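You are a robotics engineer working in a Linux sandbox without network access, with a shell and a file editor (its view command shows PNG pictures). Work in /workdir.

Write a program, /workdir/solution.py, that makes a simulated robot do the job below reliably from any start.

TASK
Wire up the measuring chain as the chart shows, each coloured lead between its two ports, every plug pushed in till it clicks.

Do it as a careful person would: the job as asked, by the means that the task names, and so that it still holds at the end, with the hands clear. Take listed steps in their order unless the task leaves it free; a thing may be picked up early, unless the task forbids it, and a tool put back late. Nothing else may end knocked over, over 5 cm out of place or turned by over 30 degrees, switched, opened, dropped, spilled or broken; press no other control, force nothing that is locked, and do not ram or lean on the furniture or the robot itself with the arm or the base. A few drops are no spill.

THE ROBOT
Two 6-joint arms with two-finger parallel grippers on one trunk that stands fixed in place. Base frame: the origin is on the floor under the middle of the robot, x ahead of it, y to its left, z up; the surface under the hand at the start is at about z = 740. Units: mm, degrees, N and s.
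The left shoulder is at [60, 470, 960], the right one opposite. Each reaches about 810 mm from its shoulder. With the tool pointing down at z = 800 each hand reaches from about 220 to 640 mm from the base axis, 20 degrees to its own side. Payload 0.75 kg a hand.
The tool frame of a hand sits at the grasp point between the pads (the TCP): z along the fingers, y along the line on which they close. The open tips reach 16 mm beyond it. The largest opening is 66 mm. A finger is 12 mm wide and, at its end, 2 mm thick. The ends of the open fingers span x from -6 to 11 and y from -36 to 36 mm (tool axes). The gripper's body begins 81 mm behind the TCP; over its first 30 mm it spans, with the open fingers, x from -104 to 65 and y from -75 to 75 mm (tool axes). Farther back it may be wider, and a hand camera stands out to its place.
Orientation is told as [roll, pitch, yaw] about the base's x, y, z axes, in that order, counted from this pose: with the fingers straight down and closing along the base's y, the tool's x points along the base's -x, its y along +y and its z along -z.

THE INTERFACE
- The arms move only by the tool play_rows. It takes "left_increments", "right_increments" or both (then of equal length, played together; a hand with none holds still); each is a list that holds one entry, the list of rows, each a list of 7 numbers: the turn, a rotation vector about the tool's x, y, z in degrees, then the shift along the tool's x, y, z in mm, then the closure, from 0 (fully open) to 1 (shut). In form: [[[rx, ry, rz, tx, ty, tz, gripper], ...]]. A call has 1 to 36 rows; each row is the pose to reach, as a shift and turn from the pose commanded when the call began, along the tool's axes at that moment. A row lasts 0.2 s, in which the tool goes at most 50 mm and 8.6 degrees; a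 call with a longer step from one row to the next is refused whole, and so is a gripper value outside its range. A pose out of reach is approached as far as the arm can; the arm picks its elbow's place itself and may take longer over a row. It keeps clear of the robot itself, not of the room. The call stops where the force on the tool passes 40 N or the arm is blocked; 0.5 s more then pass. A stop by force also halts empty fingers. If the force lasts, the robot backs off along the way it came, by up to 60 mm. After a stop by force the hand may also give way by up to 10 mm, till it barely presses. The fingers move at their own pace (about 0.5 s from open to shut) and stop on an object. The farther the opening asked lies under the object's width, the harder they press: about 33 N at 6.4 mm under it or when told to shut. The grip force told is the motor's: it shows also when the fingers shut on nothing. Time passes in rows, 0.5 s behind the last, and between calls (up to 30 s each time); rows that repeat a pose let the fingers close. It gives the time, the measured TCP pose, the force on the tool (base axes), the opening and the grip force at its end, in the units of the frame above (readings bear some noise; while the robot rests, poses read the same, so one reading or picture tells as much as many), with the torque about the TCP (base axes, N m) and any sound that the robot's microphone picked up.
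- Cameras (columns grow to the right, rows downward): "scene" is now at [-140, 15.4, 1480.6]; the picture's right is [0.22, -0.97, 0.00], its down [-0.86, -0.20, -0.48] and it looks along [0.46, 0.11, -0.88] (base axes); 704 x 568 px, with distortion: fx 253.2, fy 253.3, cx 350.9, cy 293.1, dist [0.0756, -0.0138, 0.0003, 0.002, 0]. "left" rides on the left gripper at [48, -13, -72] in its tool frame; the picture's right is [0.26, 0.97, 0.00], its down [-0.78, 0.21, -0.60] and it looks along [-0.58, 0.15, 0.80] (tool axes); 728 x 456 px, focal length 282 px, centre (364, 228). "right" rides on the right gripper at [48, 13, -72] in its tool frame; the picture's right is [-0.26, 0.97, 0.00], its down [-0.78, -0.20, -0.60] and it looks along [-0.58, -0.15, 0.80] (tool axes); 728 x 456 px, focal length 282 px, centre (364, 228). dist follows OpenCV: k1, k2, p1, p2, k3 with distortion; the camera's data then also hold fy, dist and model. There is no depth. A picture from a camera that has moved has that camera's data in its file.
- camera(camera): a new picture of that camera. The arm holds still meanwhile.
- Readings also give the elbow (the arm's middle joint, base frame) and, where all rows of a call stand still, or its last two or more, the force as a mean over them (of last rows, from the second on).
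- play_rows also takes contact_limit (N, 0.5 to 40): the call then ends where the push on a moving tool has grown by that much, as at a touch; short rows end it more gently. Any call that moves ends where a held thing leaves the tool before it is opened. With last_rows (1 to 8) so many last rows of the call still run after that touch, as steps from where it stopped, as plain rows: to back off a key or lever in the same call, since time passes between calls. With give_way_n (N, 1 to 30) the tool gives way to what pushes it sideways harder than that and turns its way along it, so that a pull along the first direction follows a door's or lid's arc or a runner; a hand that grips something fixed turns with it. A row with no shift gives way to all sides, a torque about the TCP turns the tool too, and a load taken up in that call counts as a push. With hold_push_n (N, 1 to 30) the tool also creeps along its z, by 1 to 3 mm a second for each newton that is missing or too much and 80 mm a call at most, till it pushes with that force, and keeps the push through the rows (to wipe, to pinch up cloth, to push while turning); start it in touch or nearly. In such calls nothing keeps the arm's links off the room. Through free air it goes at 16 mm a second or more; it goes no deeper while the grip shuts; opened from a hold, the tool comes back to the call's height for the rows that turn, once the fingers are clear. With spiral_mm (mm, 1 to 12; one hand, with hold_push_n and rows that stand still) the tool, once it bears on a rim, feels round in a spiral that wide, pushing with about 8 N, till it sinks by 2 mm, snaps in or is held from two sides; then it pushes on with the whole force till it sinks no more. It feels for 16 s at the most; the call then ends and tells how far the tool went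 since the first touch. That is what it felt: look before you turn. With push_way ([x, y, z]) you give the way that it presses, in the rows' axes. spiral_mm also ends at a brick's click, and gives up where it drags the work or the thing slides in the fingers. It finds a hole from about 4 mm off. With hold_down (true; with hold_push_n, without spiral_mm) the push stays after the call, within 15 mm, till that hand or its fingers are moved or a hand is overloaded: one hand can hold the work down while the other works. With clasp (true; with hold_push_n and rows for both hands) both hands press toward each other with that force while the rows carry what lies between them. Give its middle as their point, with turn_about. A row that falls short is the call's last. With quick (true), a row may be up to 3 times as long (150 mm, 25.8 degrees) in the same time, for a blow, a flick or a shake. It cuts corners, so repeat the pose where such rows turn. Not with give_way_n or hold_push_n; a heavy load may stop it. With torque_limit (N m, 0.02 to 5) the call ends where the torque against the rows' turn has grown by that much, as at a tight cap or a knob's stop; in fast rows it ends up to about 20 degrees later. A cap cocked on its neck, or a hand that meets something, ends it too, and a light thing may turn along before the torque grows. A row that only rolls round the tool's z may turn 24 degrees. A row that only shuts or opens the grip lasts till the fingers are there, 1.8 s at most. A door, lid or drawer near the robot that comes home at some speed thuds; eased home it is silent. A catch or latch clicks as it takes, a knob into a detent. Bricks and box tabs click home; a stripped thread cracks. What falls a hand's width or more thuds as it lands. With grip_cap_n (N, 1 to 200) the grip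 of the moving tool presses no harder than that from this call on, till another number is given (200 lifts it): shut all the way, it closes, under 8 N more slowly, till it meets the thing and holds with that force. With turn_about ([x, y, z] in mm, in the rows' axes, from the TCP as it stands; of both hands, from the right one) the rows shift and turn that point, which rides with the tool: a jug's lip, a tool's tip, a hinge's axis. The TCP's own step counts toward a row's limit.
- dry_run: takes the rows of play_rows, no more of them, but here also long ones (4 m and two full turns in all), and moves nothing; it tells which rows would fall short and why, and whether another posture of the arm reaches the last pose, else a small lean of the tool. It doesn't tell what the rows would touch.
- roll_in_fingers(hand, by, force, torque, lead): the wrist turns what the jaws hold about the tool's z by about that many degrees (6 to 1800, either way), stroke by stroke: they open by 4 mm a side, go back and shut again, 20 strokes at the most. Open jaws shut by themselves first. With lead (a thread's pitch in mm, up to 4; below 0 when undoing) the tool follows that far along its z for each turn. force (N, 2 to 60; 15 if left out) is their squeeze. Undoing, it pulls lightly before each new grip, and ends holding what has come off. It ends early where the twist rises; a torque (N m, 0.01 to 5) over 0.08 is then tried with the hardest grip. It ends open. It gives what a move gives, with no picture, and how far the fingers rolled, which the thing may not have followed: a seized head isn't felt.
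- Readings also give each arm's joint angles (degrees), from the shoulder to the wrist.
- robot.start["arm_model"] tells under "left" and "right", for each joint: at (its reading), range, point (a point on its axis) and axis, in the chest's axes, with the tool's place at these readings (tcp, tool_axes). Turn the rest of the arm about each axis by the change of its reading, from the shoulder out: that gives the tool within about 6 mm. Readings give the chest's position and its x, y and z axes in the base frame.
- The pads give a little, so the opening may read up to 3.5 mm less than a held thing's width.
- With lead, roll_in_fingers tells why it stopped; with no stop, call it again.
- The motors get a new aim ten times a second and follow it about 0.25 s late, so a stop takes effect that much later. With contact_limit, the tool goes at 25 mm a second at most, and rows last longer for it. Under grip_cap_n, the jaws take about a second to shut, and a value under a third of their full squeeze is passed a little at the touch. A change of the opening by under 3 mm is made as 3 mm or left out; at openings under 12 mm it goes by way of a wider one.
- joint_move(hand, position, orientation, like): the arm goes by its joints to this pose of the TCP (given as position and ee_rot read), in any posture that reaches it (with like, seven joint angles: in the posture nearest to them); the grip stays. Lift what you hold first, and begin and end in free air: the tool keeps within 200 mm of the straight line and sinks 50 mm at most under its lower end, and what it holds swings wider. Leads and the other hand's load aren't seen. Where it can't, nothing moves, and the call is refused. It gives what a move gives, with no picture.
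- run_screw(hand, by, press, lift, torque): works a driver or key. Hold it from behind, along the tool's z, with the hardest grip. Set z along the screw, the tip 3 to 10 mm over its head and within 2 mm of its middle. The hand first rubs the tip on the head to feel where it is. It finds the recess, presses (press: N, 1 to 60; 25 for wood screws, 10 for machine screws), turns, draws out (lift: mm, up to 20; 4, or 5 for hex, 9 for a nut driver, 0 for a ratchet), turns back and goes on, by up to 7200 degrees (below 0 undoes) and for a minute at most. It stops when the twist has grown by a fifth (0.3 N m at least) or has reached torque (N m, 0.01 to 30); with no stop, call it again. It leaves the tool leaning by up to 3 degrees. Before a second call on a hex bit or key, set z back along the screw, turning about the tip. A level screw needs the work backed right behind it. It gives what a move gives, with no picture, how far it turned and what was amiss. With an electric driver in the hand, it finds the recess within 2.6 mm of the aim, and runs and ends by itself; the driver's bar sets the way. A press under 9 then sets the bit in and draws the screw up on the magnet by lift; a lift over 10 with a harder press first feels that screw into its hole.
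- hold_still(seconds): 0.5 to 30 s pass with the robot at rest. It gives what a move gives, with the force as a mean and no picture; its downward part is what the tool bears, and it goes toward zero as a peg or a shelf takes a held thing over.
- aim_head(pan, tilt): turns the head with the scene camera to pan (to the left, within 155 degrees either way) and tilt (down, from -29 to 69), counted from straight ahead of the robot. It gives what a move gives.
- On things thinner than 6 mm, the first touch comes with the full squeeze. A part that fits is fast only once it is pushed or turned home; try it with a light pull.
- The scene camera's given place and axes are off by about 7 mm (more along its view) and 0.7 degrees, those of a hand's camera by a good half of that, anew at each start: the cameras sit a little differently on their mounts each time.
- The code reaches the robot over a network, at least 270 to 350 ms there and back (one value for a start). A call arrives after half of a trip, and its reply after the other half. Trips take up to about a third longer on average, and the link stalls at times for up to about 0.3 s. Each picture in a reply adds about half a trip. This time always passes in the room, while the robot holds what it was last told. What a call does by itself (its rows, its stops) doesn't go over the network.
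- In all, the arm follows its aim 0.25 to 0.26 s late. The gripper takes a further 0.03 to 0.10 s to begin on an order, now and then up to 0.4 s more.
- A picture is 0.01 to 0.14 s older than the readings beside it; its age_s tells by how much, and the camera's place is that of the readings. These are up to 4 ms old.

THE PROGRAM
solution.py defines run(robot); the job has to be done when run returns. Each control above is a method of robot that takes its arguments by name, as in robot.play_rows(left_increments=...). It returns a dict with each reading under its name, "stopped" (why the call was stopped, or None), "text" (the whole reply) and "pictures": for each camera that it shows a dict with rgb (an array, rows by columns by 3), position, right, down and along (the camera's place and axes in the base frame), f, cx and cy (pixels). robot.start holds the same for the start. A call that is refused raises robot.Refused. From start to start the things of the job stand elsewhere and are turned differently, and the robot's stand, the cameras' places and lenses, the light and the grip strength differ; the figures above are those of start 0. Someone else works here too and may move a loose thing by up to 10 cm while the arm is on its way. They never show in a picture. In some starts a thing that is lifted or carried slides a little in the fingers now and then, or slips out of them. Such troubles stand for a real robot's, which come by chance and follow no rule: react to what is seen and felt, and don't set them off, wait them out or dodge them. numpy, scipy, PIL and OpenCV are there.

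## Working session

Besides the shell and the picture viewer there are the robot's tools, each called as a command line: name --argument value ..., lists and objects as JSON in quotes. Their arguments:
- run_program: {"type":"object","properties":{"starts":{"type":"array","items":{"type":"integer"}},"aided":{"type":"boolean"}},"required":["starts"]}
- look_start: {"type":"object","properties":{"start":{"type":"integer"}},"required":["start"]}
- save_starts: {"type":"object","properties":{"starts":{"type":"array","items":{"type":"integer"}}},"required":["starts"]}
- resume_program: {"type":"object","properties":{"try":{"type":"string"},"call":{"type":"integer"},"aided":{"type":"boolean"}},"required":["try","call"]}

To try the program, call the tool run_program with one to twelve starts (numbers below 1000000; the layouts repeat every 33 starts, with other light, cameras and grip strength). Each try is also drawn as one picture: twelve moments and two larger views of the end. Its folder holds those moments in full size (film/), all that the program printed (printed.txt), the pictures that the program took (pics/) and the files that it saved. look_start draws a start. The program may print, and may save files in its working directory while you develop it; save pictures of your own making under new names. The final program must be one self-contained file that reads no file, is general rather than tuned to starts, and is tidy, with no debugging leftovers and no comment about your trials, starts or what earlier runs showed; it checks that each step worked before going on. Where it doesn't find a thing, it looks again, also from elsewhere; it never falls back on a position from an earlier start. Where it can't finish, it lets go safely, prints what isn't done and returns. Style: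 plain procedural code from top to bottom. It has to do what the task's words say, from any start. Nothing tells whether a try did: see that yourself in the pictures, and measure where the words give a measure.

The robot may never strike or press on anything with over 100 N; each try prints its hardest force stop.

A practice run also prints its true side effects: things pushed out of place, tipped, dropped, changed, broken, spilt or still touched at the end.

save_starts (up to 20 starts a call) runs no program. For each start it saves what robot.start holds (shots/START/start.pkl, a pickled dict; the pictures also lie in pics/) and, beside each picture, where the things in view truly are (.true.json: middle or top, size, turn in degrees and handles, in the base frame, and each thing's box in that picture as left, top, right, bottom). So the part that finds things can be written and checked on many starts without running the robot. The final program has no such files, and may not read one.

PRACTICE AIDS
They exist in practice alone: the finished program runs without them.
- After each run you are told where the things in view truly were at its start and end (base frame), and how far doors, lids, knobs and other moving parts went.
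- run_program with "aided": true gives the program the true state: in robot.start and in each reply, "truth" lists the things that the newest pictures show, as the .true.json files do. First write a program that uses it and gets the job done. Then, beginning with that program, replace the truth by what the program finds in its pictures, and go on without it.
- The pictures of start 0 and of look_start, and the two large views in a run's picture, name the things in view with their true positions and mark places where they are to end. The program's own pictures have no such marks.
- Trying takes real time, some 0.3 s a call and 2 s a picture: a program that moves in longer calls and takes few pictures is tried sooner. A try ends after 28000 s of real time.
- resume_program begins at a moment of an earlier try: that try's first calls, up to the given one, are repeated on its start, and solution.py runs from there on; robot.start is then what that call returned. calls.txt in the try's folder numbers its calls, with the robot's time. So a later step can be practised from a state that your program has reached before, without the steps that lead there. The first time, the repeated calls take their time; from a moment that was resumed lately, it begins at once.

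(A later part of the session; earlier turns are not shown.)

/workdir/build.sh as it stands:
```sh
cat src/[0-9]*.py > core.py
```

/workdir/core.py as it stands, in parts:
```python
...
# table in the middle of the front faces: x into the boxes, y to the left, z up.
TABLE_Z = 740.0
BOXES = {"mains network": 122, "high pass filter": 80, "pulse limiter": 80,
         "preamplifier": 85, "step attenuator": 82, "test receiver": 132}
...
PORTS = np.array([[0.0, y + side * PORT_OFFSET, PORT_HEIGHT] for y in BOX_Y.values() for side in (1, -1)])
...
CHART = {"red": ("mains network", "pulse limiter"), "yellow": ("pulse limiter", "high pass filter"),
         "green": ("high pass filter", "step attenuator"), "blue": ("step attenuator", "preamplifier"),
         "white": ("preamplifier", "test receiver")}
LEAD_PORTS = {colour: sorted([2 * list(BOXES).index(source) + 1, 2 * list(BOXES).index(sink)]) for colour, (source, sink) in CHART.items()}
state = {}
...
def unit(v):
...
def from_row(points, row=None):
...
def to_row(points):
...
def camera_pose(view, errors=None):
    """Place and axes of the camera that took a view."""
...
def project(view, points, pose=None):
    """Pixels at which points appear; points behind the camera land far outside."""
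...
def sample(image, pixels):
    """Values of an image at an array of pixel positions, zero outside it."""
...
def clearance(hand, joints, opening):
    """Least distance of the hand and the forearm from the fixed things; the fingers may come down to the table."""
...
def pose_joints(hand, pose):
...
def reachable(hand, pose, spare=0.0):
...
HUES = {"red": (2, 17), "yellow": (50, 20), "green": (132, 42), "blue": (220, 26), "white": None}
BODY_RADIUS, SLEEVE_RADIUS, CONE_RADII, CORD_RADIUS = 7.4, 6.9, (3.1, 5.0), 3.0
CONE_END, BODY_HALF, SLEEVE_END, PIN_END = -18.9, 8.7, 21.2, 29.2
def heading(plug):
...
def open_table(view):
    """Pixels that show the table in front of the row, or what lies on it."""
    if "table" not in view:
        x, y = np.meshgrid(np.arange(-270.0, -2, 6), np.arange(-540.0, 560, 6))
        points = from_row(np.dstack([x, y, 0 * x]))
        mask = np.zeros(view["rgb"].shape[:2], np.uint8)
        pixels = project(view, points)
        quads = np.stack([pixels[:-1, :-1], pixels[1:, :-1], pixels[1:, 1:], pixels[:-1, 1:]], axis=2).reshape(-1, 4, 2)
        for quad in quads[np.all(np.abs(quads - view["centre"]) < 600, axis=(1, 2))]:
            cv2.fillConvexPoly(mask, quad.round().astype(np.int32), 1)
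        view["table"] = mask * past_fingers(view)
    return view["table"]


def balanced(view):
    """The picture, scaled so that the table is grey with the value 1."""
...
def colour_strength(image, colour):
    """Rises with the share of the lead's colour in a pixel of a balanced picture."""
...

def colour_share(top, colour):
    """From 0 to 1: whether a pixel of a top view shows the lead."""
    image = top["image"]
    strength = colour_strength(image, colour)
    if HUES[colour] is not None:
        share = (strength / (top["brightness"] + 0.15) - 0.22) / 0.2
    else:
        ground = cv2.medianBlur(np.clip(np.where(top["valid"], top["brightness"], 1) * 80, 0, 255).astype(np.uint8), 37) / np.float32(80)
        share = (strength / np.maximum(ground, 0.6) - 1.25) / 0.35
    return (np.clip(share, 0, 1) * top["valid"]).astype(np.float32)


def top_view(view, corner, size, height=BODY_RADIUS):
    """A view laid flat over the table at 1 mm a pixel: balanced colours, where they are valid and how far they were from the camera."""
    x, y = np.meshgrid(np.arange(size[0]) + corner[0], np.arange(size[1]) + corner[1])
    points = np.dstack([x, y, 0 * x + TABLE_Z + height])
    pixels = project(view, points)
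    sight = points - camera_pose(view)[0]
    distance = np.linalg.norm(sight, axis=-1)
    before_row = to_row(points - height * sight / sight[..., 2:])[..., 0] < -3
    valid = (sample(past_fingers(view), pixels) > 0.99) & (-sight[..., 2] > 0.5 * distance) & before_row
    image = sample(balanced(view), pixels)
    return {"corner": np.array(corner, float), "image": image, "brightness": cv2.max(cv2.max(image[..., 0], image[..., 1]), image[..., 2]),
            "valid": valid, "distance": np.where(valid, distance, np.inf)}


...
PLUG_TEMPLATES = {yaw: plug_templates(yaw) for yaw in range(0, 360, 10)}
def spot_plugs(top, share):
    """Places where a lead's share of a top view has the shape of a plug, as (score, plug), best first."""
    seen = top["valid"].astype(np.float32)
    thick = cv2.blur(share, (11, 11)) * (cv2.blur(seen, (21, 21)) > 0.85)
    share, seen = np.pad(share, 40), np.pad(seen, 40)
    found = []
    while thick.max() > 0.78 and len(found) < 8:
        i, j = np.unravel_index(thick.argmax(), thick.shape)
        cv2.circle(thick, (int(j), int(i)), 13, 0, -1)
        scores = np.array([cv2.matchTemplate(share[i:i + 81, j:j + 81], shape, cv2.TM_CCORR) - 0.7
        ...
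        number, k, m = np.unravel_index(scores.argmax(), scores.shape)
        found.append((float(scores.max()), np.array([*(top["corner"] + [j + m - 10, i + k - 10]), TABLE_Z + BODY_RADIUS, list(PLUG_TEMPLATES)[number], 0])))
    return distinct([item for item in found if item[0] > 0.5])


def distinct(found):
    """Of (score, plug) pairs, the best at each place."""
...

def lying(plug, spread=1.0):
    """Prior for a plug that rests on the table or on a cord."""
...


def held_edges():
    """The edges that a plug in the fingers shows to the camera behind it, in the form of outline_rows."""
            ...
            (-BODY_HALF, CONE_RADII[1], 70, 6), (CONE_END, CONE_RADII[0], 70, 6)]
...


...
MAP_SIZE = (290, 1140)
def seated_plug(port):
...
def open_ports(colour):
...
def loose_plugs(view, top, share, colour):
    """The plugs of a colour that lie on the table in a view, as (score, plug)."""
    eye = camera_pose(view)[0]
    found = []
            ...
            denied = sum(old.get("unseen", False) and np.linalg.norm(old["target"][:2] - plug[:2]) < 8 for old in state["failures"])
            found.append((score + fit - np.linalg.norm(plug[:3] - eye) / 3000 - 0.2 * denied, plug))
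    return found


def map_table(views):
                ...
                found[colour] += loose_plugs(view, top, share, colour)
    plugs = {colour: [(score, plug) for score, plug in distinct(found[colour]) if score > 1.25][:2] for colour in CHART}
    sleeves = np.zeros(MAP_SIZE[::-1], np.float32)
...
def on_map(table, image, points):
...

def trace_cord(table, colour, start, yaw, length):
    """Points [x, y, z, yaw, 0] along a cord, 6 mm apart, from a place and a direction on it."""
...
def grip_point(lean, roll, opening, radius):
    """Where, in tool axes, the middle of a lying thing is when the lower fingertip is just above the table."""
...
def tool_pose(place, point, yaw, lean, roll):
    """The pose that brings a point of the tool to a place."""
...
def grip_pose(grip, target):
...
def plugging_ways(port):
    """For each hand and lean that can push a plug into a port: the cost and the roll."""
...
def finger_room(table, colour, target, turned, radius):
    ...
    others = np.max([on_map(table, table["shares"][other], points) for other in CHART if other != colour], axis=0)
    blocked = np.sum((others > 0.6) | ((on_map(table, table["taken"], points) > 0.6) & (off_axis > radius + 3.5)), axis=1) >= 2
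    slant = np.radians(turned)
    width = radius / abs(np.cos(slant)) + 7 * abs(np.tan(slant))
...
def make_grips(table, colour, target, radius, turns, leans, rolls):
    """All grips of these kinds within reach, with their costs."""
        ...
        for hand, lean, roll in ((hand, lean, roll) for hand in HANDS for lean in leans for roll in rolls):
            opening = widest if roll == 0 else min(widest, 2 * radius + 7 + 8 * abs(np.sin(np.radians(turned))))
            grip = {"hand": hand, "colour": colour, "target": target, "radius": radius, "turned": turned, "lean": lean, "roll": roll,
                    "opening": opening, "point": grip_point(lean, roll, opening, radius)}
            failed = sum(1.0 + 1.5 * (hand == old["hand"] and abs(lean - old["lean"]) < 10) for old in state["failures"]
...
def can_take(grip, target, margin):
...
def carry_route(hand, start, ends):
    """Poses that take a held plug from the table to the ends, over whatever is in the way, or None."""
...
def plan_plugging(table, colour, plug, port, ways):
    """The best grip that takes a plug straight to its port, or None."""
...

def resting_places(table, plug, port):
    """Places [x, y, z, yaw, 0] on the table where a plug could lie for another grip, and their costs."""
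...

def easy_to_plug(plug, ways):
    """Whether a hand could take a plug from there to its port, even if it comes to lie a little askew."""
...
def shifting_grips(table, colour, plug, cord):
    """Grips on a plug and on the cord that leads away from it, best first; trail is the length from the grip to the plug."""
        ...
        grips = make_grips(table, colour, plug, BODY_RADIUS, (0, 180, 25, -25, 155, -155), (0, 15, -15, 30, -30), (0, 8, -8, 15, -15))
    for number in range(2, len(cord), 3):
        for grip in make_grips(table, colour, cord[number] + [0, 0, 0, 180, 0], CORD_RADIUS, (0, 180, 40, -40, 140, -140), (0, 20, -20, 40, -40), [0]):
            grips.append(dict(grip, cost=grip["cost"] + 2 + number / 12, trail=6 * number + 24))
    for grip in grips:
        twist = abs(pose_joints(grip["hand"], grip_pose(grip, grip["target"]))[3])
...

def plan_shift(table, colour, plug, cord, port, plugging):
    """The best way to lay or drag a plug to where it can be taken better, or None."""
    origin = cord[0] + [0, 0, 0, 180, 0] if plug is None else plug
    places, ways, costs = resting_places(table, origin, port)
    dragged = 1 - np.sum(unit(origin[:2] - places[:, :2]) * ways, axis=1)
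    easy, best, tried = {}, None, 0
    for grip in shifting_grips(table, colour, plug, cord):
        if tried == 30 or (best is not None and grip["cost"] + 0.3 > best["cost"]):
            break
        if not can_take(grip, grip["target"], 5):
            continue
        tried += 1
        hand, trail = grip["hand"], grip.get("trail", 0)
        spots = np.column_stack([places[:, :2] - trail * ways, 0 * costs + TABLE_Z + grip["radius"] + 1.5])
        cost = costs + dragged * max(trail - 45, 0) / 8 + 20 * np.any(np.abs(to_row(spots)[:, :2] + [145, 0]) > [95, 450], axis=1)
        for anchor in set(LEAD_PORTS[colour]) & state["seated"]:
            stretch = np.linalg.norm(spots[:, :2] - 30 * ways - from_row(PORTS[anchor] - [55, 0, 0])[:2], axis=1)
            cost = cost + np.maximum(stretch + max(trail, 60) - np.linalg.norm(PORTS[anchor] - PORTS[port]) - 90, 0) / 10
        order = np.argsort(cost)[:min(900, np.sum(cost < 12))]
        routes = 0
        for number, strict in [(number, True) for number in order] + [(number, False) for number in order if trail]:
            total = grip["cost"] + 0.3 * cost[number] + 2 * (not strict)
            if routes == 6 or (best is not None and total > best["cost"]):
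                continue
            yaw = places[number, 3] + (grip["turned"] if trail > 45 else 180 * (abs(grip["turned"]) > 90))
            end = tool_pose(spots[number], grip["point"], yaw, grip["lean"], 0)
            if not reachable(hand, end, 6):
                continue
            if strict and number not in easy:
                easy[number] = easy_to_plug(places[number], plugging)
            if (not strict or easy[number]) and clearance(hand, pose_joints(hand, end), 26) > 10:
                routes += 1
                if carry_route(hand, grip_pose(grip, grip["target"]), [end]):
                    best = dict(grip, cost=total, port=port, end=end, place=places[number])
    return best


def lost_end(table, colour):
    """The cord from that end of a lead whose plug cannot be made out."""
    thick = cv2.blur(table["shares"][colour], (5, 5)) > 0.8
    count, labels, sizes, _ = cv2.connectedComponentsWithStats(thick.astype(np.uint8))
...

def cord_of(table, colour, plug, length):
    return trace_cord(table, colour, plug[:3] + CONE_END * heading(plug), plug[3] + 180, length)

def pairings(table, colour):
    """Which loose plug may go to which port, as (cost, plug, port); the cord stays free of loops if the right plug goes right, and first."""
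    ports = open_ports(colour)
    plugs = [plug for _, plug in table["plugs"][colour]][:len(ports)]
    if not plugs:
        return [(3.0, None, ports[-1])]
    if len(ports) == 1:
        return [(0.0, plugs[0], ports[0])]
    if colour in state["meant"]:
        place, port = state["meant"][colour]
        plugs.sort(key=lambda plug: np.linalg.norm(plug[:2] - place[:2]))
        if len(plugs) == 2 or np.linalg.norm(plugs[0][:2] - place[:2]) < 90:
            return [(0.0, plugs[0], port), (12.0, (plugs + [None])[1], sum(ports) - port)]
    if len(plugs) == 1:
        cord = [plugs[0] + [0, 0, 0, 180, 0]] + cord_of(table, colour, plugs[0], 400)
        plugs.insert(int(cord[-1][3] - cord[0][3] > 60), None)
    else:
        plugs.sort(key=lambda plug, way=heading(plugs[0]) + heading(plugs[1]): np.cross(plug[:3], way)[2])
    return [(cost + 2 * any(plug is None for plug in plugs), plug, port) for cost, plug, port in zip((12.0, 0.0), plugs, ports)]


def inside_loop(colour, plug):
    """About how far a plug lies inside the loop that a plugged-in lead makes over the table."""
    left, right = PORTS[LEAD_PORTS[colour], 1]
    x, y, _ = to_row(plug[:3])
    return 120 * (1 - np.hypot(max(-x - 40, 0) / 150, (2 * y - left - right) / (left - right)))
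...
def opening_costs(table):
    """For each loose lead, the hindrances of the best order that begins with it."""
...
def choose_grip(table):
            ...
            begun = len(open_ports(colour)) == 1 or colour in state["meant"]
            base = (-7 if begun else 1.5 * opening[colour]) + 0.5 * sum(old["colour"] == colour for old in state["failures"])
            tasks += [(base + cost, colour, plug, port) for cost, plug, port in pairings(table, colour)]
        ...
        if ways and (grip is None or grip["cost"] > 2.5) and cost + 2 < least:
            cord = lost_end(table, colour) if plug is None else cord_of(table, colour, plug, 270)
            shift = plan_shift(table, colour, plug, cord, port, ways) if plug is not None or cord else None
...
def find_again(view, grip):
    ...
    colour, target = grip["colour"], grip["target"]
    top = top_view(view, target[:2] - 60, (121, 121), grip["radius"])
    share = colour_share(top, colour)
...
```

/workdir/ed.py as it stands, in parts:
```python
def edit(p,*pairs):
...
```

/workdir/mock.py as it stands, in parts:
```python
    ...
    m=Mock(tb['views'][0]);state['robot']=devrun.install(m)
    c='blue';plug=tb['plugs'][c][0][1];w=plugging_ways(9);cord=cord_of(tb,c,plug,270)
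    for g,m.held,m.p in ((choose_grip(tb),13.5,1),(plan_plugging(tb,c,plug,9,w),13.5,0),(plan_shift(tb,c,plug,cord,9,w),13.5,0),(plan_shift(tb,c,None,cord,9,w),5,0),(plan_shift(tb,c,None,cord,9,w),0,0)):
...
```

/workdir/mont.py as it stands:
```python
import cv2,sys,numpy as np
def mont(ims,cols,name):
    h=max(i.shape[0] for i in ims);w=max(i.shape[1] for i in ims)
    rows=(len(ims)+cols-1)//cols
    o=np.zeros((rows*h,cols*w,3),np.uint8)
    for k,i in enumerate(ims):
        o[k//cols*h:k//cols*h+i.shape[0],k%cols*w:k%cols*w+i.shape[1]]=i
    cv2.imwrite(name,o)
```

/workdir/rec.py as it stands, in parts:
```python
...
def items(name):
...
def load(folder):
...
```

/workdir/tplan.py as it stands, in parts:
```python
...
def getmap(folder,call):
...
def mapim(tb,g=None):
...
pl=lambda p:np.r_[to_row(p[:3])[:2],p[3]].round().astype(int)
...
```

```bash
cd /workdir && cat > tseat.py <<'E'
import rec,sys,numpy as np
for f in sys.argv[1:]:
    L=rec.load('runs/'+f);last={};print('==',f,L[-1]['state']['row'].round(1))
    for e in L:
        if not e['truth'] or e['tag']!='scan': continue
        row=e['state']['row']
        for t in e['truth']:
            if 'plug' in t['name'] and t['centre'][2]>775 and t['centre'][0]>row[0]-32:
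                k=(t['name'][0],int(round((t['centre'][1]-row[1])/10)))
                k=min(last,key=lambda q:abs(q[1]-k[1])+9*(q[0]!=k[0])) if any(q[0]==k[0] and abs(q[1]-k[1])<2 for q in last) else k
                v=int(t['centre'][0])
                if k not in last or last[k][-1][1]!=v: last.setdefault(k,[]).append((e['call'],v))
    for k,v in last.items(): print(k,v[:1],v[1:][-6:])
E
python3 tseat.py 027_start7 027_start3 027_start6; python3 -c "
import rec,collections
for s in (1,2,3,5,6,7):
    M=rec.items('runs/027_start%d/moves.pk'%s)
    print(s,collections.Counter(str(m['reply'].get('heard')) for m in M))
"
```

```text
== 027_start7 [ 4.929e+02 -3.020e+01 -1.000e-01]
('y', 4) [(92, 480)] [(661, 479), (1055, 478), (1144, 477)]
('b', -24) [(140, 479)] []
('b', -4) [(168, 480)] [(240, 479)]
('w', -32) [(240, 479)] []
('w', -10) [(271, 480)] []
('r', 10) [(319, 480)] [(370, 479)]
('r', 32) [(349, 480)] [(370, 479)]
('g', -18) [(526, 480)] [(740, 479)]
('g', 18) [(577, 480)] []
('y', 24) [(1177, 480)] []
== 027_start3 [488.8 -84.8  -0.5]
('y', 4) [(93, 479)] []
('w', -31) [(164, 479)] []
('w', -10) [(195, 480)] []
('b', -24) [(228, 479)] []
('b', -3) [(258, 480)] []
('g', -17) [(389, 479)] []
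('g', 18) [(419, 480)] []
('r', 11) [(449, 479)] []
('r', 32) [(480, 480)] []
== 027_start6 [492.8 -84.9  -0.7]
('r', 11) [(90, 480)] []
('r', 32) [(120, 480)] []
('b', -24) [(150, 479)] []
('b', -3) [(180, 480)] [(368, 479)]
('g', -17) [(232, 479)] []
('g', 18) [(264, 480)] []
('y', 4) [(295, 480)] [(480, 479)]
('w', -31) [(368, 479)] []
('w', -10) [(456, 480)] []
('y', 25) [(661, 480)] []
1 Counter({'None': 359, 'snap': 10})
2 Counter({'None': 502, 'snap': 10})
3 Counter({'None': 876, 'snap': 9})
5 Counter({'None': 286, 'snap': 10})
6 Counter({'None': 443, 'snap': 10})
7 Counter({'None': 767, 'snap': 10})
```

```bash
cd /workdir && cat ed.py && cp -r src src_027 && cat > e1.py <<'E'
from ed import edit
edit('40',
('''    return {"corner": np.array(corner, float), "image": image, "brightness": cv2.max(cv2.max(image[..., 0], image[..., 1]), image[..., 2]),
            "valid": valid, "distance": np.where(valid, distance, np.inf)}''',
'''    return {"corner": np.array(corner, float), "height": height, "image": sample(balanced(view), pixels), "valid": valid,
            "distance": np.where(valid, distance, np.inf)}'''),
('''    image = sample(balanced(view), pixels)
    return {"corner"''','''    return {"corner"'''),
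(('def colour_share','def top_view'),'''def colour_share(top, colour):
    """From 0 to 1: whether each valid pixel of a balanced image shows the lead."""
    red, green, blue = cv2.split(top["image"])
    brightness = cv2.max(cv2.max(red, green), blue)
    strength = colour_strength(top["image"], colour)
    if HUES[colour] is not None:
        share = (strength / (brightness + 0.15) - 0.22) / 0.2
    else:
        ground = cv2.medianBlur(np.clip(np.where(top["valid"], brightness, 1) * 80, 0, 255).astype(np.uint8), 37) / np.float32(80)
        share = (strength / np.maximum(ground, 0.6) - 1.25) / 0.35
    return (np.clip(share, 0, 1) * top["valid"]).astype(np.float32)


'''),
('TABLE_Z + BODY_RADIUS, list(PLUG_TEMPLATES)[number], 0])))','TABLE_Z + top["height"], list(PLUG_TEMPLATES)[number], 0])))'),
(('def lying','def held_edges'),'''def is_raised(target, radius):
    """Whether a plug or a cord is held up off the table."""
    return target[2] > TABLE_Z + radius + 5


def lying(plug):
    """Prior for a plug that rests on the table, or less surely on cords above it."""
    height, spread = (plug[2], 3.5) if is_raised(plug, BODY_RADIUS) else (TABLE_Z + BODY_RADIUS, 1.0)
    return lambda x: (x - [*plug[:2], height, plug[3], 0]) / [8, 8, 1.5 * spread, 15, 3 * spread]


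'''))
edit('45',
('''"""The plugs of a colour that lie on the table in a view, as (score, plug)."""''','''"""The plugs of a colour that lie on the table in a view, as (score, plug, the camera's place)."""'''),
('''/ 3000 - 0.2 * denied, plug))
    return found
''','''/ 3000 - 0.2 * denied, plug, eye))
    return found


def triangulated(sightings):
    """As (score, plug), with each plug raised along its line of sight where the other views show that it is above the table."""
    found = []
    for score, plug, eye in sightings:
        sight = (eye - plug[:3]) / (eye[2] - plug[2])
        rises = []
        for _, other, other_eye in sightings:
            other_sight = (other_eye - other[:3]) / (other_eye[2] - other[2])
            gap, closing = other[:3] + (plug[2] - other[2]) * other_sight - plug[:3], sight - other_sight
            if np.linalg.norm(closing) > 0.25 and heading(plug) @ heading(other) > 0.6:
                rise = gap @ closing / (closing @ closing)
                if -8 < rise < 60 and np.linalg.norm(gap - rise * closing) < 5:
                    rises.append(rise)
        rise = np.median(rises) if rises and min(rises) > 5 else 0.0
        found.append((score + 0.1 * bool(rises), plug + [*rise * sight, 0, 0]))
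    return found
'''),
('distinct(found[colour]) if score > 1.25]','distinct(triangulated(found[colour])) if score > 1.25]'),
(('def trace_cord',None),'''def lead_picture(view, colour):
    """For each pixel of a view: how well it shows this lead over the table, and whether it could."""
    if colour not in view:
        valid = open_table(view)
        view[colour] = np.dstack([cv2.GaussianBlur(colour_share({"image": balanced(view), "valid": valid > 0}, colour), (0, 0), 1.2), valid])
    return view[colour]


CORD_STEP = 6.0
CORD_BENDS = np.array([[yaw, pitch] for yaw in (-24, -14, -6, 0, 6, 14, 24) for pitch in (-9, 0, 9)], float)


def trace_cord(table, colour, start, length):
    """Points [x, y, z, yaw, pitch] along a cord in space, from a point on it, as far as the views agree on it."""
    poses = [camera_pose(view) for view in table["views"]]
    paths, scores = np.array([[start + [0, 0, 0, yaw, 0]] for yaw in (-15, 0, 15)]), np.zeros(3)
    best, best_score = [], 0.0
    while paths.shape[1] * CORD_STEP <= length and scores.max() > best_score - 1.6:
        angles = paths[:, -1, None, 3:] + CORD_BENDS
        yaw, pitch = np.radians(angles).transpose(2, 0, 1)
        points = paths[:, -1, None, :3] + CORD_STEP * np.dstack([np.cos(yaw) * np.cos(pitch), np.sin(yaw) * np.cos(pitch), np.sin(pitch)])
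        angles[..., 1] *= points[..., 2] > TABLE_Z + CORD_RADIUS
        points[..., 2] = np.maximum(points[..., 2], TABLE_Z + CORD_RADIUS)
        shown = sum(sample(lead_picture(view, colour), project(view, points, pose)) * (300 / np.linalg.norm(points - pose[0], axis=2, keepdims=True)) ** 3
                    for view, pose in zip(table["views"], poses))
        gains = shown[..., 0] / (shown[..., 1] + 0.02) - 0.35 - np.sum((CORD_BENDS / [70, 50]) ** 2, axis=1) - (points[..., 2] - TABLE_Z) / 1000
        totals, steps = (scores[:, None] + gains).ravel(), np.dstack([points, angles]).reshape(-1, 5)
        order = np.argsort(-totals)
        kept = order[np.sort(np.unique(np.round(steps[order] / [2, 2, 2, 12, 12]), axis=0, return_index=True)[1])[:120]]
        paths, scores = np.concatenate([paths[kept // len(CORD_BENDS)], steps[kept, None]], axis=1), totals[kept]
        if scores[0] > best_score:
            best, best_score = list(paths[0, 1:]), scores[0]
    return best


def cord_of(table, colour, plug, length):
    """The cord that leads away from a plug."""
    return trace_cord(table, colour, np.array([*plug[:3] + CONE_END * heading(plug), plug[3] + 180, -plug[4]]), length)


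'''))
edit('50',(('def cord_of','def pairings'),''))
E
cat > tcord.py <<'E'
from tplan import *
ims=[]
for a in sys.argv[1:]:
    f,c=a.split(':');tb=getmap(f,int(c));im=mapim(tb);im=np.ascontiguousarray(im[::-1,::-1].transpose(1,0,2));t=time.time();out=[]
    for c in CHART:
        ends=[seated_plug(p) for p in LEAD_PORTS[c] if p in state['seated']][:1] or [p for s,p in tb['plugs'][c]][:1]
        for e in ends:
            cord=cord_of(tb,c,e,700)
            for p in cord: cv2.circle(im,tuple(np.round(p[:2]-tb['corner']).astype(int).tolist()),2,(255,255,0) if p[2]<748 else (255,0,255),-1)
            if cord: out.append('%s %d z%d>%s'%(c[0],len(cord)*6,max(p[2] for p in cord)-740,to_row(cord[-1][:3]).round().astype(int)))
    print(a,' '.join(out),'%.1fs'%(time.time()-t),'|',' '.join('%s%s'%(c[0],np.r_[to_row(p[:3]),p[3]].round().astype(int)) for c in CHART for s,p in tb['plugs'][c] if p[2]>752))
    ims.append(cv2.resize(im.transpose(1,0,2)[::-1,::-1][:,120:-80],None,fx=.68,fy=.68,interpolation=cv2.INTER_AREA))
mont(ims,2,'v/a.png')
E
```

```text
def edit(p,*pairs):
    p=p if '/' in p or p.endswith('.py') else [f for f in __import__('glob').glob('src/%s*.py'%p)][0]
    s=open(p).read()
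    for a,b in pairs:
        if isinstance(a,tuple):
            i=s.index(a[0]);j=s.index(a[1],i) if a[1] else len(s);s=s[:i]+b+s[j:]
        else:
            assert s.count(a)==1,(p,a,s.count(a));s=s.replace(a,b)
    open(p,'w').write(s)
```

```bash
cd /workdir && python3 e1.py && cat > e2.py <<'E'
from ed import edit
edit('50',
('''    blocked = np.sum((others > 0.6) | ((on_map(table, table["taken"], points) > 0.6) & (off_axis > radius + 3.5)), axis=1) >= 2
''','''    beside = (on_map(table, table["taken"], points) > 0.6) & (off_axis > radius + 3.5) & (not is_raised(target, radius))
    blocked = np.sum((others > 0.6) | beside, axis=1) >= 2
'''),
('''            opening = widest if roll == 0 else min(widest, 2 * radius + 7 + 8 * abs(np.sin(np.radians(turned))))
''','''            opening = widest if roll == 0 else min(widest, 2 * radius + 7 + 8 * abs(np.sin(np.radians(turned))))
            room = min(target[2] - TABLE_Z - 3, BODY_RADIUS) if is_raised(target, radius) else radius
'''),
('"point": grip_point(lean, roll, opening, radius)}','"point": grip_point(lean, roll, opening, max(room, radius))}'),
(('def resting_places','def easy_to_plug'),'''def resting_places(table, origin, port, hanging):
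    """Places [x, y, z, yaw, 0] on the table for the end of a lead, their headings and their costs.

    An end that hangs over the table's edge is drawn up towards the instruments; any other goes where it is handy for the next grip."""
    x, y, yaw = np.array([[x, y, yaw] for x in range(-200, -70, 20) for y in range(-425, 426, 25) for yaw in range(-120, 121, 20)], float).T
    places = np.column_stack([from_row(np.column_stack([x, y, 0 * x + BODY_RADIUS])), yaw + state["row"][2], 0 * x])
    ways = np.stack([np.cos(np.radians(places[:, 3])), np.sin(np.radians(places[:, 3]))], axis=1)
    space = on_map(table, table["space"], places[:, None, :2] + ways[:, None] * np.array([-35.0, -15, 0, 15, 28])[:, None]).min(axis=1)
    crowding = np.interp(space, (0, 15, 40), (5, 2, 0))
    distance = np.linalg.norm(places[:, :2] - origin[:2], axis=1)
    if hanging:
        side = np.sign(PORTS[port, 1] - to_row(origin[:3])[1])
        return places, ways, crowding / 2 - (x + 80) / 15 + np.maximum(260 - distance, 0) / 50 + np.abs(yaw - 60 * side) / 60
    return places, ways, (crowding + distance / 250 + 9 * (distance < 30) + np.abs(y - PORTS[port, 1]) / 400 + np.abs(yaw) / 150
                          + np.abs((places[:, 3] - origin[3] + 180) % 360 - 180) / 250 + np.maximum(290 - places[:, 0], 0) / 20)


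def cord_needed(anchor, points, ways):
    """The length of cord that it takes from a plug in its port to these points, arriving along these ways."""
    plug = seated_plug(anchor)
    chords = points - (plug[:3] + CONE_END * heading(plug))[:2]
    bends = np.arccos(np.clip([unit(chords) @ -heading(plug)[:2], np.sum(unit(chords) * ways, axis=1)], -1, 1))
    return np.linalg.norm(chords, axis=1) + 35 * np.sum(bends - np.sin(bends), axis=0)


'''),
('''    for number in range(2, len(cord), 3):
        for grip in make_grips(table, colour, cord[number] + [0, 0, 0, 180, 0], CORD_RADIUS, (0, 180, 40, -40, 140, -140), (0, 20, -20, 40, -40), [0]):
            grips.append(dict(grip, cost=grip["cost"] + 2 + number / 12, trail=6 * number + 24))
''','''    for number in range(2, min(len(cord), 45), 3):
        for grip in make_grips(table, colour, reverse(cord[number]), CORD_RADIUS, (0, 180, 40, -40, 140, -140), (0, 20, -20, 40, -40), [0]):
            grips.append(dict(grip, cost=grip["cost"] + 2 + number / 12, trail=CORD_STEP * (number + 1) - CONE_END))
'''),
(('def plan_shift','def pairings'),'''def plan_shift(table, colour, plug, cord, port, plugging):
    """The best way to lay or drag a plug to where it can be taken better, or None."""
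    origin = reverse(cord[0]) if plug is None else plug
    hanging = plug is None and to_row(origin[:3])[0] < TABLE_EDGE + 25
    length = max(CORD_STEP * len(cord), 0 if plug is None else np.ptp(PORTS[LEAD_PORTS[colour], 1]) + 120)
    places, ways, costs = resting_places(table, origin, port, hanging)
    dragged = 1 - np.sum(unit(origin[:2] - places[:, :2]) * ways, axis=1)
    easy, best, tried = {}, None, 0
    for grip in shifting_grips(table, colour, plug, cord):
        if tried == 30 or (best is not None and grip["cost"] + 0.3 > best["cost"]):
            break
        if not can_take(grip, grip["target"], 5):
            continue
        tried += 1
        hand, trail = grip["hand"], grip.get("trail", 0)
        spots = np.column_stack([places[:, :2] - trail * ways * (not hanging), 0 * costs + TABLE_Z + grip["radius"] + 1.5])
        cost = costs + dragged * max(trail - 45, 0) / 8 * (not hanging) + 20 * np.any(np.abs(to_row(spots)[:, :2] + [145, 0]) > [95, 450], axis=1)
        for anchor in set(LEAD_PORTS[colour]) & state["seated"]:
            cost = cost + np.maximum(cord_needed(anchor, spots[:, :2], ways) + trail - length, 0) / 4
        order = np.argsort(cost)[:min(900, np.sum(cost < 12))]
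        routes = 0
        for number, strict in [(number, True) for number in order if not hanging] + [(number, False) for number in order if trail]:
            total = grip["cost"] + 0.3 * cost[number] + 2 * (not strict and not hanging)
            if routes == 6 or (best is not None and total > best["cost"]):
                continue
            yaw = places[number, 3] + (grip["turned"] if trail > 45 else 180 * (abs(grip["turned"]) > 90))
            end = tool_pose(spots[number], grip_point(grip["lean"], 0, grip["opening"], grip["radius"]), yaw, grip["lean"], 0)
            if not reachable(hand, end, 6):
                continue
            if strict and number not in easy:
                easy[number] = easy_to_plug(places[number], plugging)
            if (not strict or easy[number]) and clearance(hand, pose_joints(hand, end), 26) > 10:
                routes += 1
                if carry_route(hand, grip_pose(grip, grip["target"]), [end]):
                    best = dict(grip, cost=total, port=port, end=end, place=places[number])
    return best


def lost_end(table, colour):
    """The cord from that end of a lead whose plug cannot be made out."""
    known = [seated_plug(port) for port in LEAD_PORTS[colour] if port in state["seated"]] + [plug for _, plug in table["plugs"][colour]]
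    cord = cord_of(table, colour, known[0]) if known else []
    if len(cord) < 8:
        thick = cv2.blur(table["shares"][colour], (5, 5)) * (np.arange(MAP_SIZE[0]) < MAP_SIZE[0] - 80)
        seed = np.array([*np.unravel_index(cv2.GaussianBlur(thick, (0, 0), 3).argmax(), thick.shape)[::-1] + table["corner"], TABLE_Z + CORD_RADIUS, 0, 0])
        cord = max((trace_cord(table, colour, seed + [0, 0, 0, yaw, 0]) for yaw in range(0, 360, 45)), key=len)
    if cord and to_row(cord[-1][:3])[0] > TABLE_EDGE + 25:
        cord = cord[:-4]
    return [reverse(point) for point in cord[::-1]]


'''),
(('def pairings','def inside_loop'),'''def pairings(table, colour):
    """Which loose plug may go to which port, as (cost, plug, port).

    The cord stays free of loops if the right plug goes right, and on the table if the plug that has farther to go is the first."""
    ports = open_ports(colour)
    plugs = [plug for _, plug in table["plugs"][colour]][:len(ports)]
    if not plugs:
        return [(3.0, None, ports[-1])]
    if len(ports) == 1:
        return [(0.0, plugs[0], ports[0])]
    if colour in state["meant"]:
        place, port = state["meant"][colour]
        plugs.sort(key=lambda plug: np.linalg.norm(plug[:2] - place[:2]))
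        if len(plugs) == 2 or np.linalg.norm(plugs[0][:2] - place[:2]) < 90:
            return [(0.0, plugs[0], port), (12.0, (plugs + [None])[1], sum(ports) - port)]
    costs = (12.0, 0.0) if to_row(plugs[0][:3])[1] > PORTS[ports, 1].mean() else (0.0, 12.0)
    if len(plugs) == 1:
        cord = [reverse(plugs[0])] + cord_of(table, colour, plugs[0])
        plugs.insert(int(cord[-1][3] - cord[0][3] > 60), None)
    else:
        plugs.sort(key=lambda plug, way=heading(plugs[0]) + heading(plugs[1]): np.cross(plug[:3], way)[2])
    return [(cost + 2 * any(plug is None for plug in plugs), plug, port) for cost, plug, port in zip(costs, plugs, ports)]


'''),
('cord_of(table, colour, plug, 270)','cord_of(table, colour, plug)'),
('(-7 if begun else','(-12 if begun else'),
)
edit('45',
('def trace_cord(table, colour, start, length):','def trace_cord(table, colour, start):'),
('paths.shape[1] * CORD_STEP <= length','paths.shape[1] * CORD_STEP < LONGEST_CORD'),
('CORD_STEP = 6.0','CORD_STEP, LONGEST_CORD = 6.0, 660.0'),
(('def cord_of',None),'''def reverse(point):
    return point * [1, 1, 1, 1, -1] + [0, 0, 0, 180, 0]


def cord_of(table, colour, plug):
    """The cord that leads away from a plug."""
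    return trace_cord(table, colour, reverse(plug) + [*CONE_END * heading(plug), 0, 0])


'''))
edit('10',('TABLE_Z = 740.0\n','TABLE_Z, TABLE_EDGE = 740.0, -270.0\n'))
edit('40',('np.arange(-270.0, -2, 6)','np.arange(TABLE_EDGE, -2, 6)'))
edit('60',
('top = top_view(view, target[:2] - 60, (121, 121), grip["radius"])','top = top_view(view, target[:2] - 60, (121, 121), target[2] - TABLE_Z)'))
E
python3 e2.py && sh build.sh && sed -i 's/cord_of(tb,c,e,700)/cord_of(tb,c,e)/' tcord.py && sed -i 's/cord_of(tb,c,plug,270)/cord_of(tb,c,plug)/' mock.py && python3 tcord.py 027_start3:70 027_start3:103 027_start7:102 027_start7:380 027_start6:512 027_start6:623 027_start3:726 027_start7:832
```

```text
027_start3:70 r 450 z10>[-129  416   11] y 570 z131>[-206  -24  131] g 576 z12>[-48 321  12] b 654 z226>[-241  232  227] w 456 z11>[-44 -11   5] 2.5s | 
027_start3:103 r 450 z7>[-130  416    6] y 240 z42>[-271   31   14] g 570 z13>[-85 319  13] b 654 z228>[-241  231  228] w 654 z198>[-147   -7  199] 2.4s | 
027_start7:102 r 450 z6>[-213  381    3] y 258 z42>[-271   43    3] g 570 z11>[-47 297  11] b 654 z248>[-194   81  249] w 456 z22>[-119 -102   22] 2.5s | 
027_start7:380 r 456 z45>[-34  97  45] y 276 z41>[-271   44    3] g 216 z36>[-271  -51   12] b 270 z242>[-163  -44  242] w 444 z42>[ -24 -309   34] 1.8s | g[-81  25  37 333]
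027_start6:512 r 432 z42>[-29 105  38] y 390 z276>[-185    9  276] g 288 z43>[-5 -9  3] b 390 z41>[ -21 -242   36] w 438 z68>[ -34 -317   69] 1.8s | y[-181   53   56  163]
027_start6:623 r 456 z41>[-11  89  16] y 444 z301>[-201  162  302] g 270 z42>[-9 -3  9] b 390 z44>[ -23 -236   45] w 438 z45>[ -24 -312   45] 2.1s | y[-177   75   52  128]
027_start3:726 r 432 z43>[-31  99  43] y 534 z47>[-33  42  45] g 534 z301>[-203    4  301] b 378 z46>[ -36 -237   47] w 438 z46>[ -26 -317   47] 2.1s | 
027_start7:832 r 522 z236>[-160  163  237] y 294 z54>[-271  118    3] g 438 z263>[-187   90  264] b 180 z166>[-114  -43  166] w 498 z43>[  -6 -361    3] 2.0s | 
```

View /workdir/v/a.png

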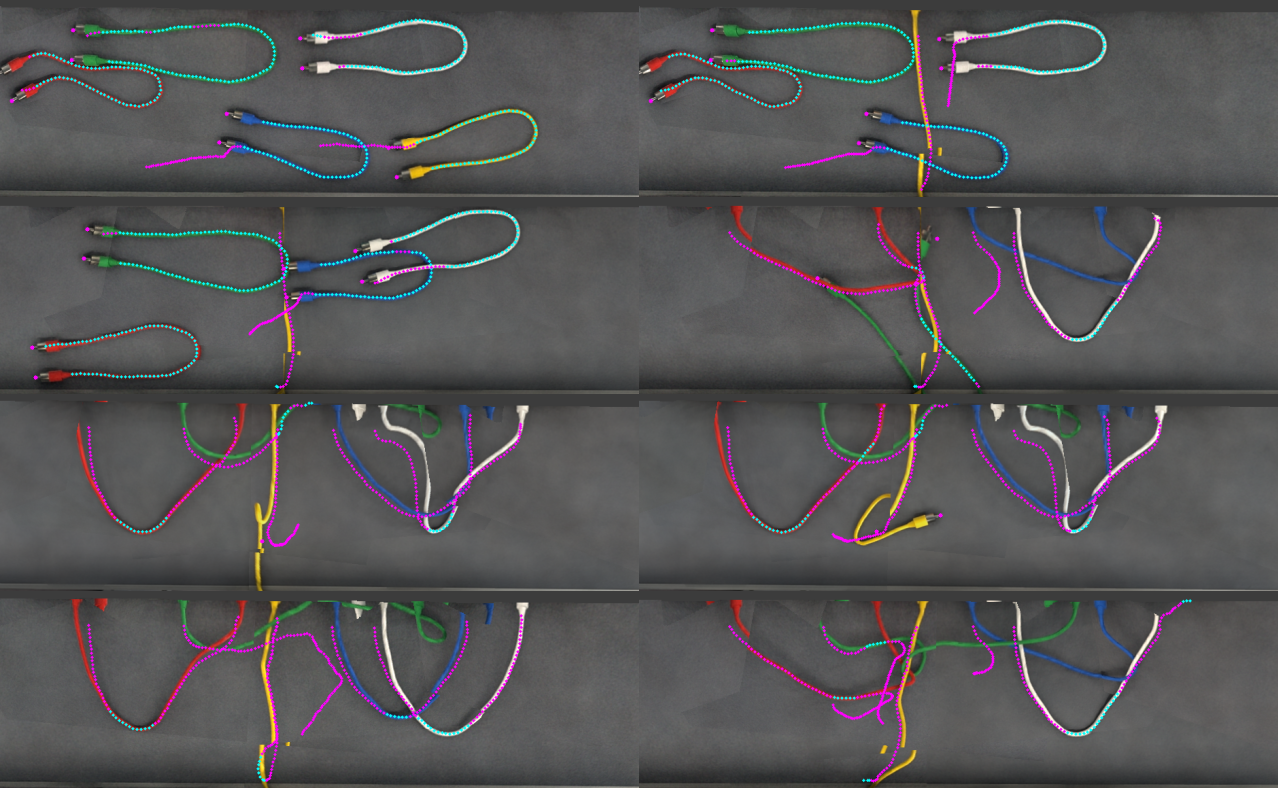

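```bash
cd /workdir && cat > e3.py <<'E'
from ed import edit
edit('45',
('''        angles = paths[:, -1, None, 3:] + CORD_BENDS
''','''        angles = np.clip(paths[:, -1, None, 3:] + CORD_BENDS, [-np.inf, -36], [np.inf, 36])
'''),
('(300 / np.linalg.norm(points - pose[0], axis=2, keepdims=True)) ** 3','(300 / np.linalg.norm(points - pose[0], axis=2, keepdims=True)) ** 2'),
('''gains = shown[..., 0] / (shown[..., 1] + 0.02) - 0.35 - np.sum((CORD_BENDS / [70, 50]) ** 2, axis=1) - (points[..., 2] - TABLE_Z) / 1000''',
'''aloft = np.interp(points[..., 2] - TABLE_Z, (0, 60, 90), (0, 0.1, 1))
        gains = (shown[..., 0] / (shown[..., 1] + 0.02)) ** 1.5 - 0.3 - aloft - np.sum((CORD_BENDS / [70, 50]) ** 2, axis=1)'''),
('''            best, best_score = list(paths[0, 1:]), scores[0]
''','''            best, best_score = list(paths[0, 1:]), scores[0]
            if to_row(best[-1][:3])[0] < TABLE_EDGE + 6 and np.cos(np.radians(best[-1][3])) < -0.5:
                break
'''))
E
python3 e3.py && sh build.sh && python3 tcord.py 027_start3:70 027_start3:103 027_start7:102 027_start7:380 027_start6:512 027_start6:623 027_start3:726 027_start7:832
```

```text
027_start3:70 r 450 z8>[-130  417    7] y 450 z49>[-208 -109   50] g 576 z11>[-46 320  10] b 402 z15>[-213  103   16] w 456 z10>[-43 -12   3] 2.4s | 
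027_start3:103 r 450 z11>[-138  410   11] y 234 z42>[-267   29   19] g 570 z13>[-86 319  13] b 402 z13>[-212  104   13] w 450 z16>[-53 -16  16] 2.1s | 
027_start7:102 r 450 z6>[-213  381    3] y 234 z42>[-267   29   18] g 570 z11>[-47 297  11] b 408 z19>[-141    5   19] w 210 z42>[ -31 -310   42] 2.0s | 
027_start7:380 r 318 z42>[-118   36   25] y 246 z41>[-271   27   25] g 210 z36>[-269  -46    3] b 396 z42>[ -21 -237   39] w 438 z42>[ -26 -313   39] 1.8s | g[-81  25  37 333]
027_start6:512 r 450 z42>[-16  95  18] y 156 z59>[-188   54   59] g 222 z44>[-33  18  44] b 390 z44>[ -23 -245   42] w 438 z45>[ -23 -318   43] 1.8s | y[-181   53   56  163]
027_start6:623 r 450 z41>[-14  92  14] y 216 z47>[-214  124   35] g 228 z42>[-24  12  30] b 390 z43>[ -22 -239   41] w 438 z47>[ -24 -318   46] 1.9s | y[-177   75   52  128]
027_start3:726 r 432 z43>[-31  98  42] y 234 z44>[-265   51   25] g 228 z69>[-50   1  69] b 378 z45>[ -35 -237   46] w 438 z44>[ -25 -317   45] 1.9s | 
027_start7:832 r 444 z42>[-32 103  43] y 252 z52>[-271   92   32] g 246 z42>[-118   44   19] b 66 z60>[-90 -74  61] w 456 z44>[ -22 -336   28] 1.7s | 
```

View /workdir/v/a.png

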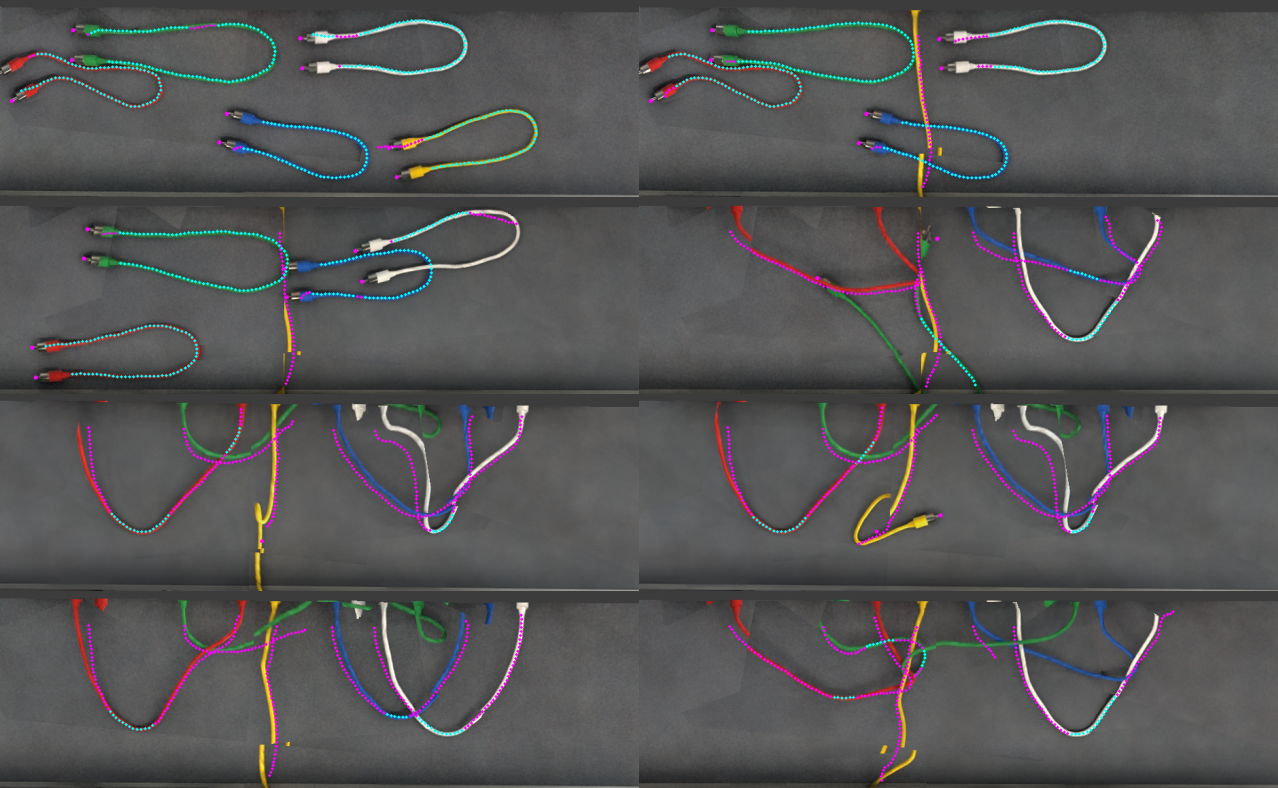

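```bash
cd /workdir && python3 - <<'E'
from ed import edit
edit('45',('(0, 60, 90), (0, 0.1, 1))','(3, 15, 60, 90), (0, 0.06, 0.12, 1))'))
E
sh build.sh && python3 tplan.py 027_start3:70 027_start7:70 027_start6:274 027_start3:103 027_start7:102 027_start6:512 027_start6:623 027_start3:726 027_start7:832 027_start1:70 027_start2:70 027_start5:70; python3 mock.py 2>&1 | tail -25 | cut -c1-170
```

```text
027_start3:70 ('blue', 9, 'right', 'r7', '[-167   85   77]', 'turn', 0, 'lean', 14, 'roll', 0, -12, 'op 26 cost 1.2', False) 1.1
027_start7:70 ('yellow', 2, 'right', 'r7', '[-202 -171  101]', 'turn', 0, 'lean', 15, 'roll', 0, None, 'op 26 cost 2.5', (None, '[-200   50    0]')) 0.9
027_start6:274 ('yellow', 2, 'right', 'r7', '[-213 -194   80]', 'turn', 0, 'lean', 0, 'roll', 0, None, 'op 26 cost 2.7', (None, '[-200   50   -1]')) 1.0
027_start3:103 ('yellow', 2, 'right', 'r3', '[-257   25  521]', 'turn', 0, 'lean', 20, 'roll', 0, None, 'op 17 cost 4.8', (36.9, '[-80 150  59]')) 0.7
027_start7:102 ('yellow', 2, 'right', 'r3', '[-257   25  519]', 'turn', 0, 'lean', 20, 'roll', 0, None, 'op 17 cost 4.9', (36.9, '[-80  75  60]')) 0.7
027_start6:512 ('yellow', 2, 'left', 'r7', '[-181   53  163]', 'turn', 0, 'lean', 14, 'roll', 7, 0, 'op 22 cost 1.6', False) 0.2
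027_start6:623 ('yellow', 2, 'right', 'r7', '[-177   75  128]', 'turn', 0, 'lean', 15, 'roll', 0, None, 'op 26 cost 4.7', (None, '[-200  -50  -61]')) 0.8
027_start3:726 ('yellow', 2, 'right', 'r3', '[-255   47  526]', 'turn', 0, 'lean', 20, 'roll', 0, None, 'op 17 cost 4.8', (36.9, '[-80   0  59]')) 0.8
027_start7:832 ('yellow', 2, 'left', 'r3', '[-262   92  503]', 'turn', 180, 'lean', 0, 'roll', 0, None, 'op 17 cost 4.9', (36.9, '[-80 225  60]')) 0.8
027_start1:70 ('yellow', 2, 'right', 'r7', '[-206 -158   80]', 'turn', -25, 'lean', -15, 'roll', 0, None, 'op 34 cost 4.0', (None, '[-120   25  -60]')) 1.2
027_start2:70 ('yellow', 2, 'right', 'r7', '[-202 -176  100]', 'turn', 0, 'lean', 15, 'roll', 0, None, 'op 26 cost 2.6', (None, '[-200   50   60]')) 1.0
027_start5:70 ('yellow', 2, 'right', 'r7', '[-211 -164   70]', 'turn', 0, 'lean', 0, 'roll', 0, None, 'op 26 cost 3.1', (None, '[-100    0  -60]')) 0.6
('blue', 9, 'right', 'r7', '[-205   69   92]', 'turn', 0, 'lean', 15, 'roll', 8, None, 'op 22 cost 3.4', (None, '[-100    0  100]'))
241.79999999999998
('blue', 9, 'right', 'r3', '[-204   32  452]', 'turn', 40, 'lean', 20, 'roll', 0, None, 'op 31 cost 6.0', (36.9, '[-100    0  100]'))
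285.40000000000003
('blue', 9, 'right', 'r3', '[-204   32  452]', 'turn', 40, 'lean', 20, 'roll', 0, None, 'op 31 cost 6.0', (36.9, '[-100    0  100]'))
325.6
1 ('left', 32, 24)
2 ('left', 32, 12)
3 ('left', 32, 12)
4 ('left', 32, 0)
5 ('left', 32, 0)
6 ('right', 32, 0)
7 ('right', 32, 0)
8 ('right', 32, -12)
9 ('right', 32, -12)
10 ('right', 32, -24)
Not done: the red lead is not clicked into the mains network's output.
Not done: the red lead is not clicked into the pulse limiter's input.
Not done: the yellow lead is not clicked into the pulse limiter's output.
Not done: the green lead is not clicked into the high pass filter's output.
Not done: the green lead is not clicked into the step attenuator's input.
Not done: the blue lead is not clicked into the preamplifier's input.
Not done: the blue lead is not clicked into the step attenuator's output.
Not done: the white lead is not clicked into the preamplifier's output.
Not done: the white lead is not clicked into the test receiver's input.
```

```bash
cd /workdir && python3 - <<'E'
from ed import edit
edit('50',
(('''    distance = np.linalg.norm(places[:, :2] - origin[:2], axis=1)
    if hanging:''','def cord_needed'),'''    if hanging:
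        start = to_row(origin[:3])[1]
        side = np.sign(PORTS[port, 1] - start)
        return places, ways, crowding / 2 - (x + 80) / 15 + np.maximum(180 - side * (y - start), 0) / 25 + np.abs(yaw - 60 * side) / 60
    distance = np.linalg.norm(places[:, :2] - origin[:2], axis=1)
    overhang = np.maximum(TABLE_EDGE + 20 - x + 100 * ways[:, 0], 0)
    return places, ways, (crowding + distance / 250 + 9 * (distance < 30) + np.abs(y - PORTS[port, 1]) / 400 + np.abs(yaw) / 300 + overhang / 10
                          + np.abs((places[:, 3] - origin[3] + 180) % 360 - 180) / 250 + np.maximum(290 - places[:, 0], 0) / 20)


'''),
('''    dragged = 1 - np.sum(unit(origin[:2] - places[:, :2]) * ways, axis=1)
''','''    travels = places[:, :2] - origin[:2]
    onward = np.sum(unit(travels) * ways, axis=1)
'''),
('''        cost = costs + dragged * max(trail - 45, 0) / 8 * (not hanging) + 20 * np.any(np.abs(to_row(spots)[:, :2] + [145, 0]) > [95, 450], axis=1)
''','''        against = (1 + onward) * (trail - 45) / 8 if trail > 45 else (1 - onward) * np.linalg.norm(travels, axis=1) / 100
        cost = costs + against * (not hanging) + 20 * np.any(np.abs(to_row(spots)[:, :2] + [145, 0]) > [95, 450], axis=1)
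'''))
E
sh build.sh; ls runs | tr '\n' ' '; cat > tshift.py <<'E'
from tplan import *
import glob,re
from multiprocessing import Pool
def one(f):
    L=rec.load('runs/'+f);c=[e['call'] for e in L if e['tag']=='scan'][5]
    tb=getmap(f,c);state.setdefault('clicked',set());out='%s row%s '%(f,state['row'][:2].round().astype(int))
    for col in ('yellow','green'):
        cost,plug,port=min(pairings(tb,col),key=lambda t:t[0]);w=plugging_ways(port)
        g=plan_plugging(tb,col,plug,port,w) or plan_shift(tb,col,plug,cord_of(tb,col,plug),port,w)
        out+=' | '+(g and '%s%d %s %s%s t%d l%d $%.1f %s'%(col[0],port,g['hand'][0],'P' if g['radius']>5 else 'C',pl(g['target']),g['turned'],g['lean'],g['cost'],pl(g['place']) if 'end' in g else '') or 'None')
    return out+' | '+str({k[0]:round(float(v),1) for k,v in opening_costs(tb).items()})
with Pool(4) as p:
    for o in p.imap(one,sys.argv[1:]):print(o)
E
nproc
```

```text
003_start0 004_start0 005_start0 005_start19 005_start32 006_start4 007_start0 007_start10 007_start22 007_start24 008_start0 009_start0 010_start0 011_start0 012_start0 013_start0 014_start0 015_start0 016_start0 017_start0 018_start0 018_start10 019_start0 019_start10 020_start0 020_start10 021_start0 022_start0 023_start0 024_start0 025_start0 026_start0 027_start1 027_start2 027_start3 027_start5 027_start6 027_start7 2
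```

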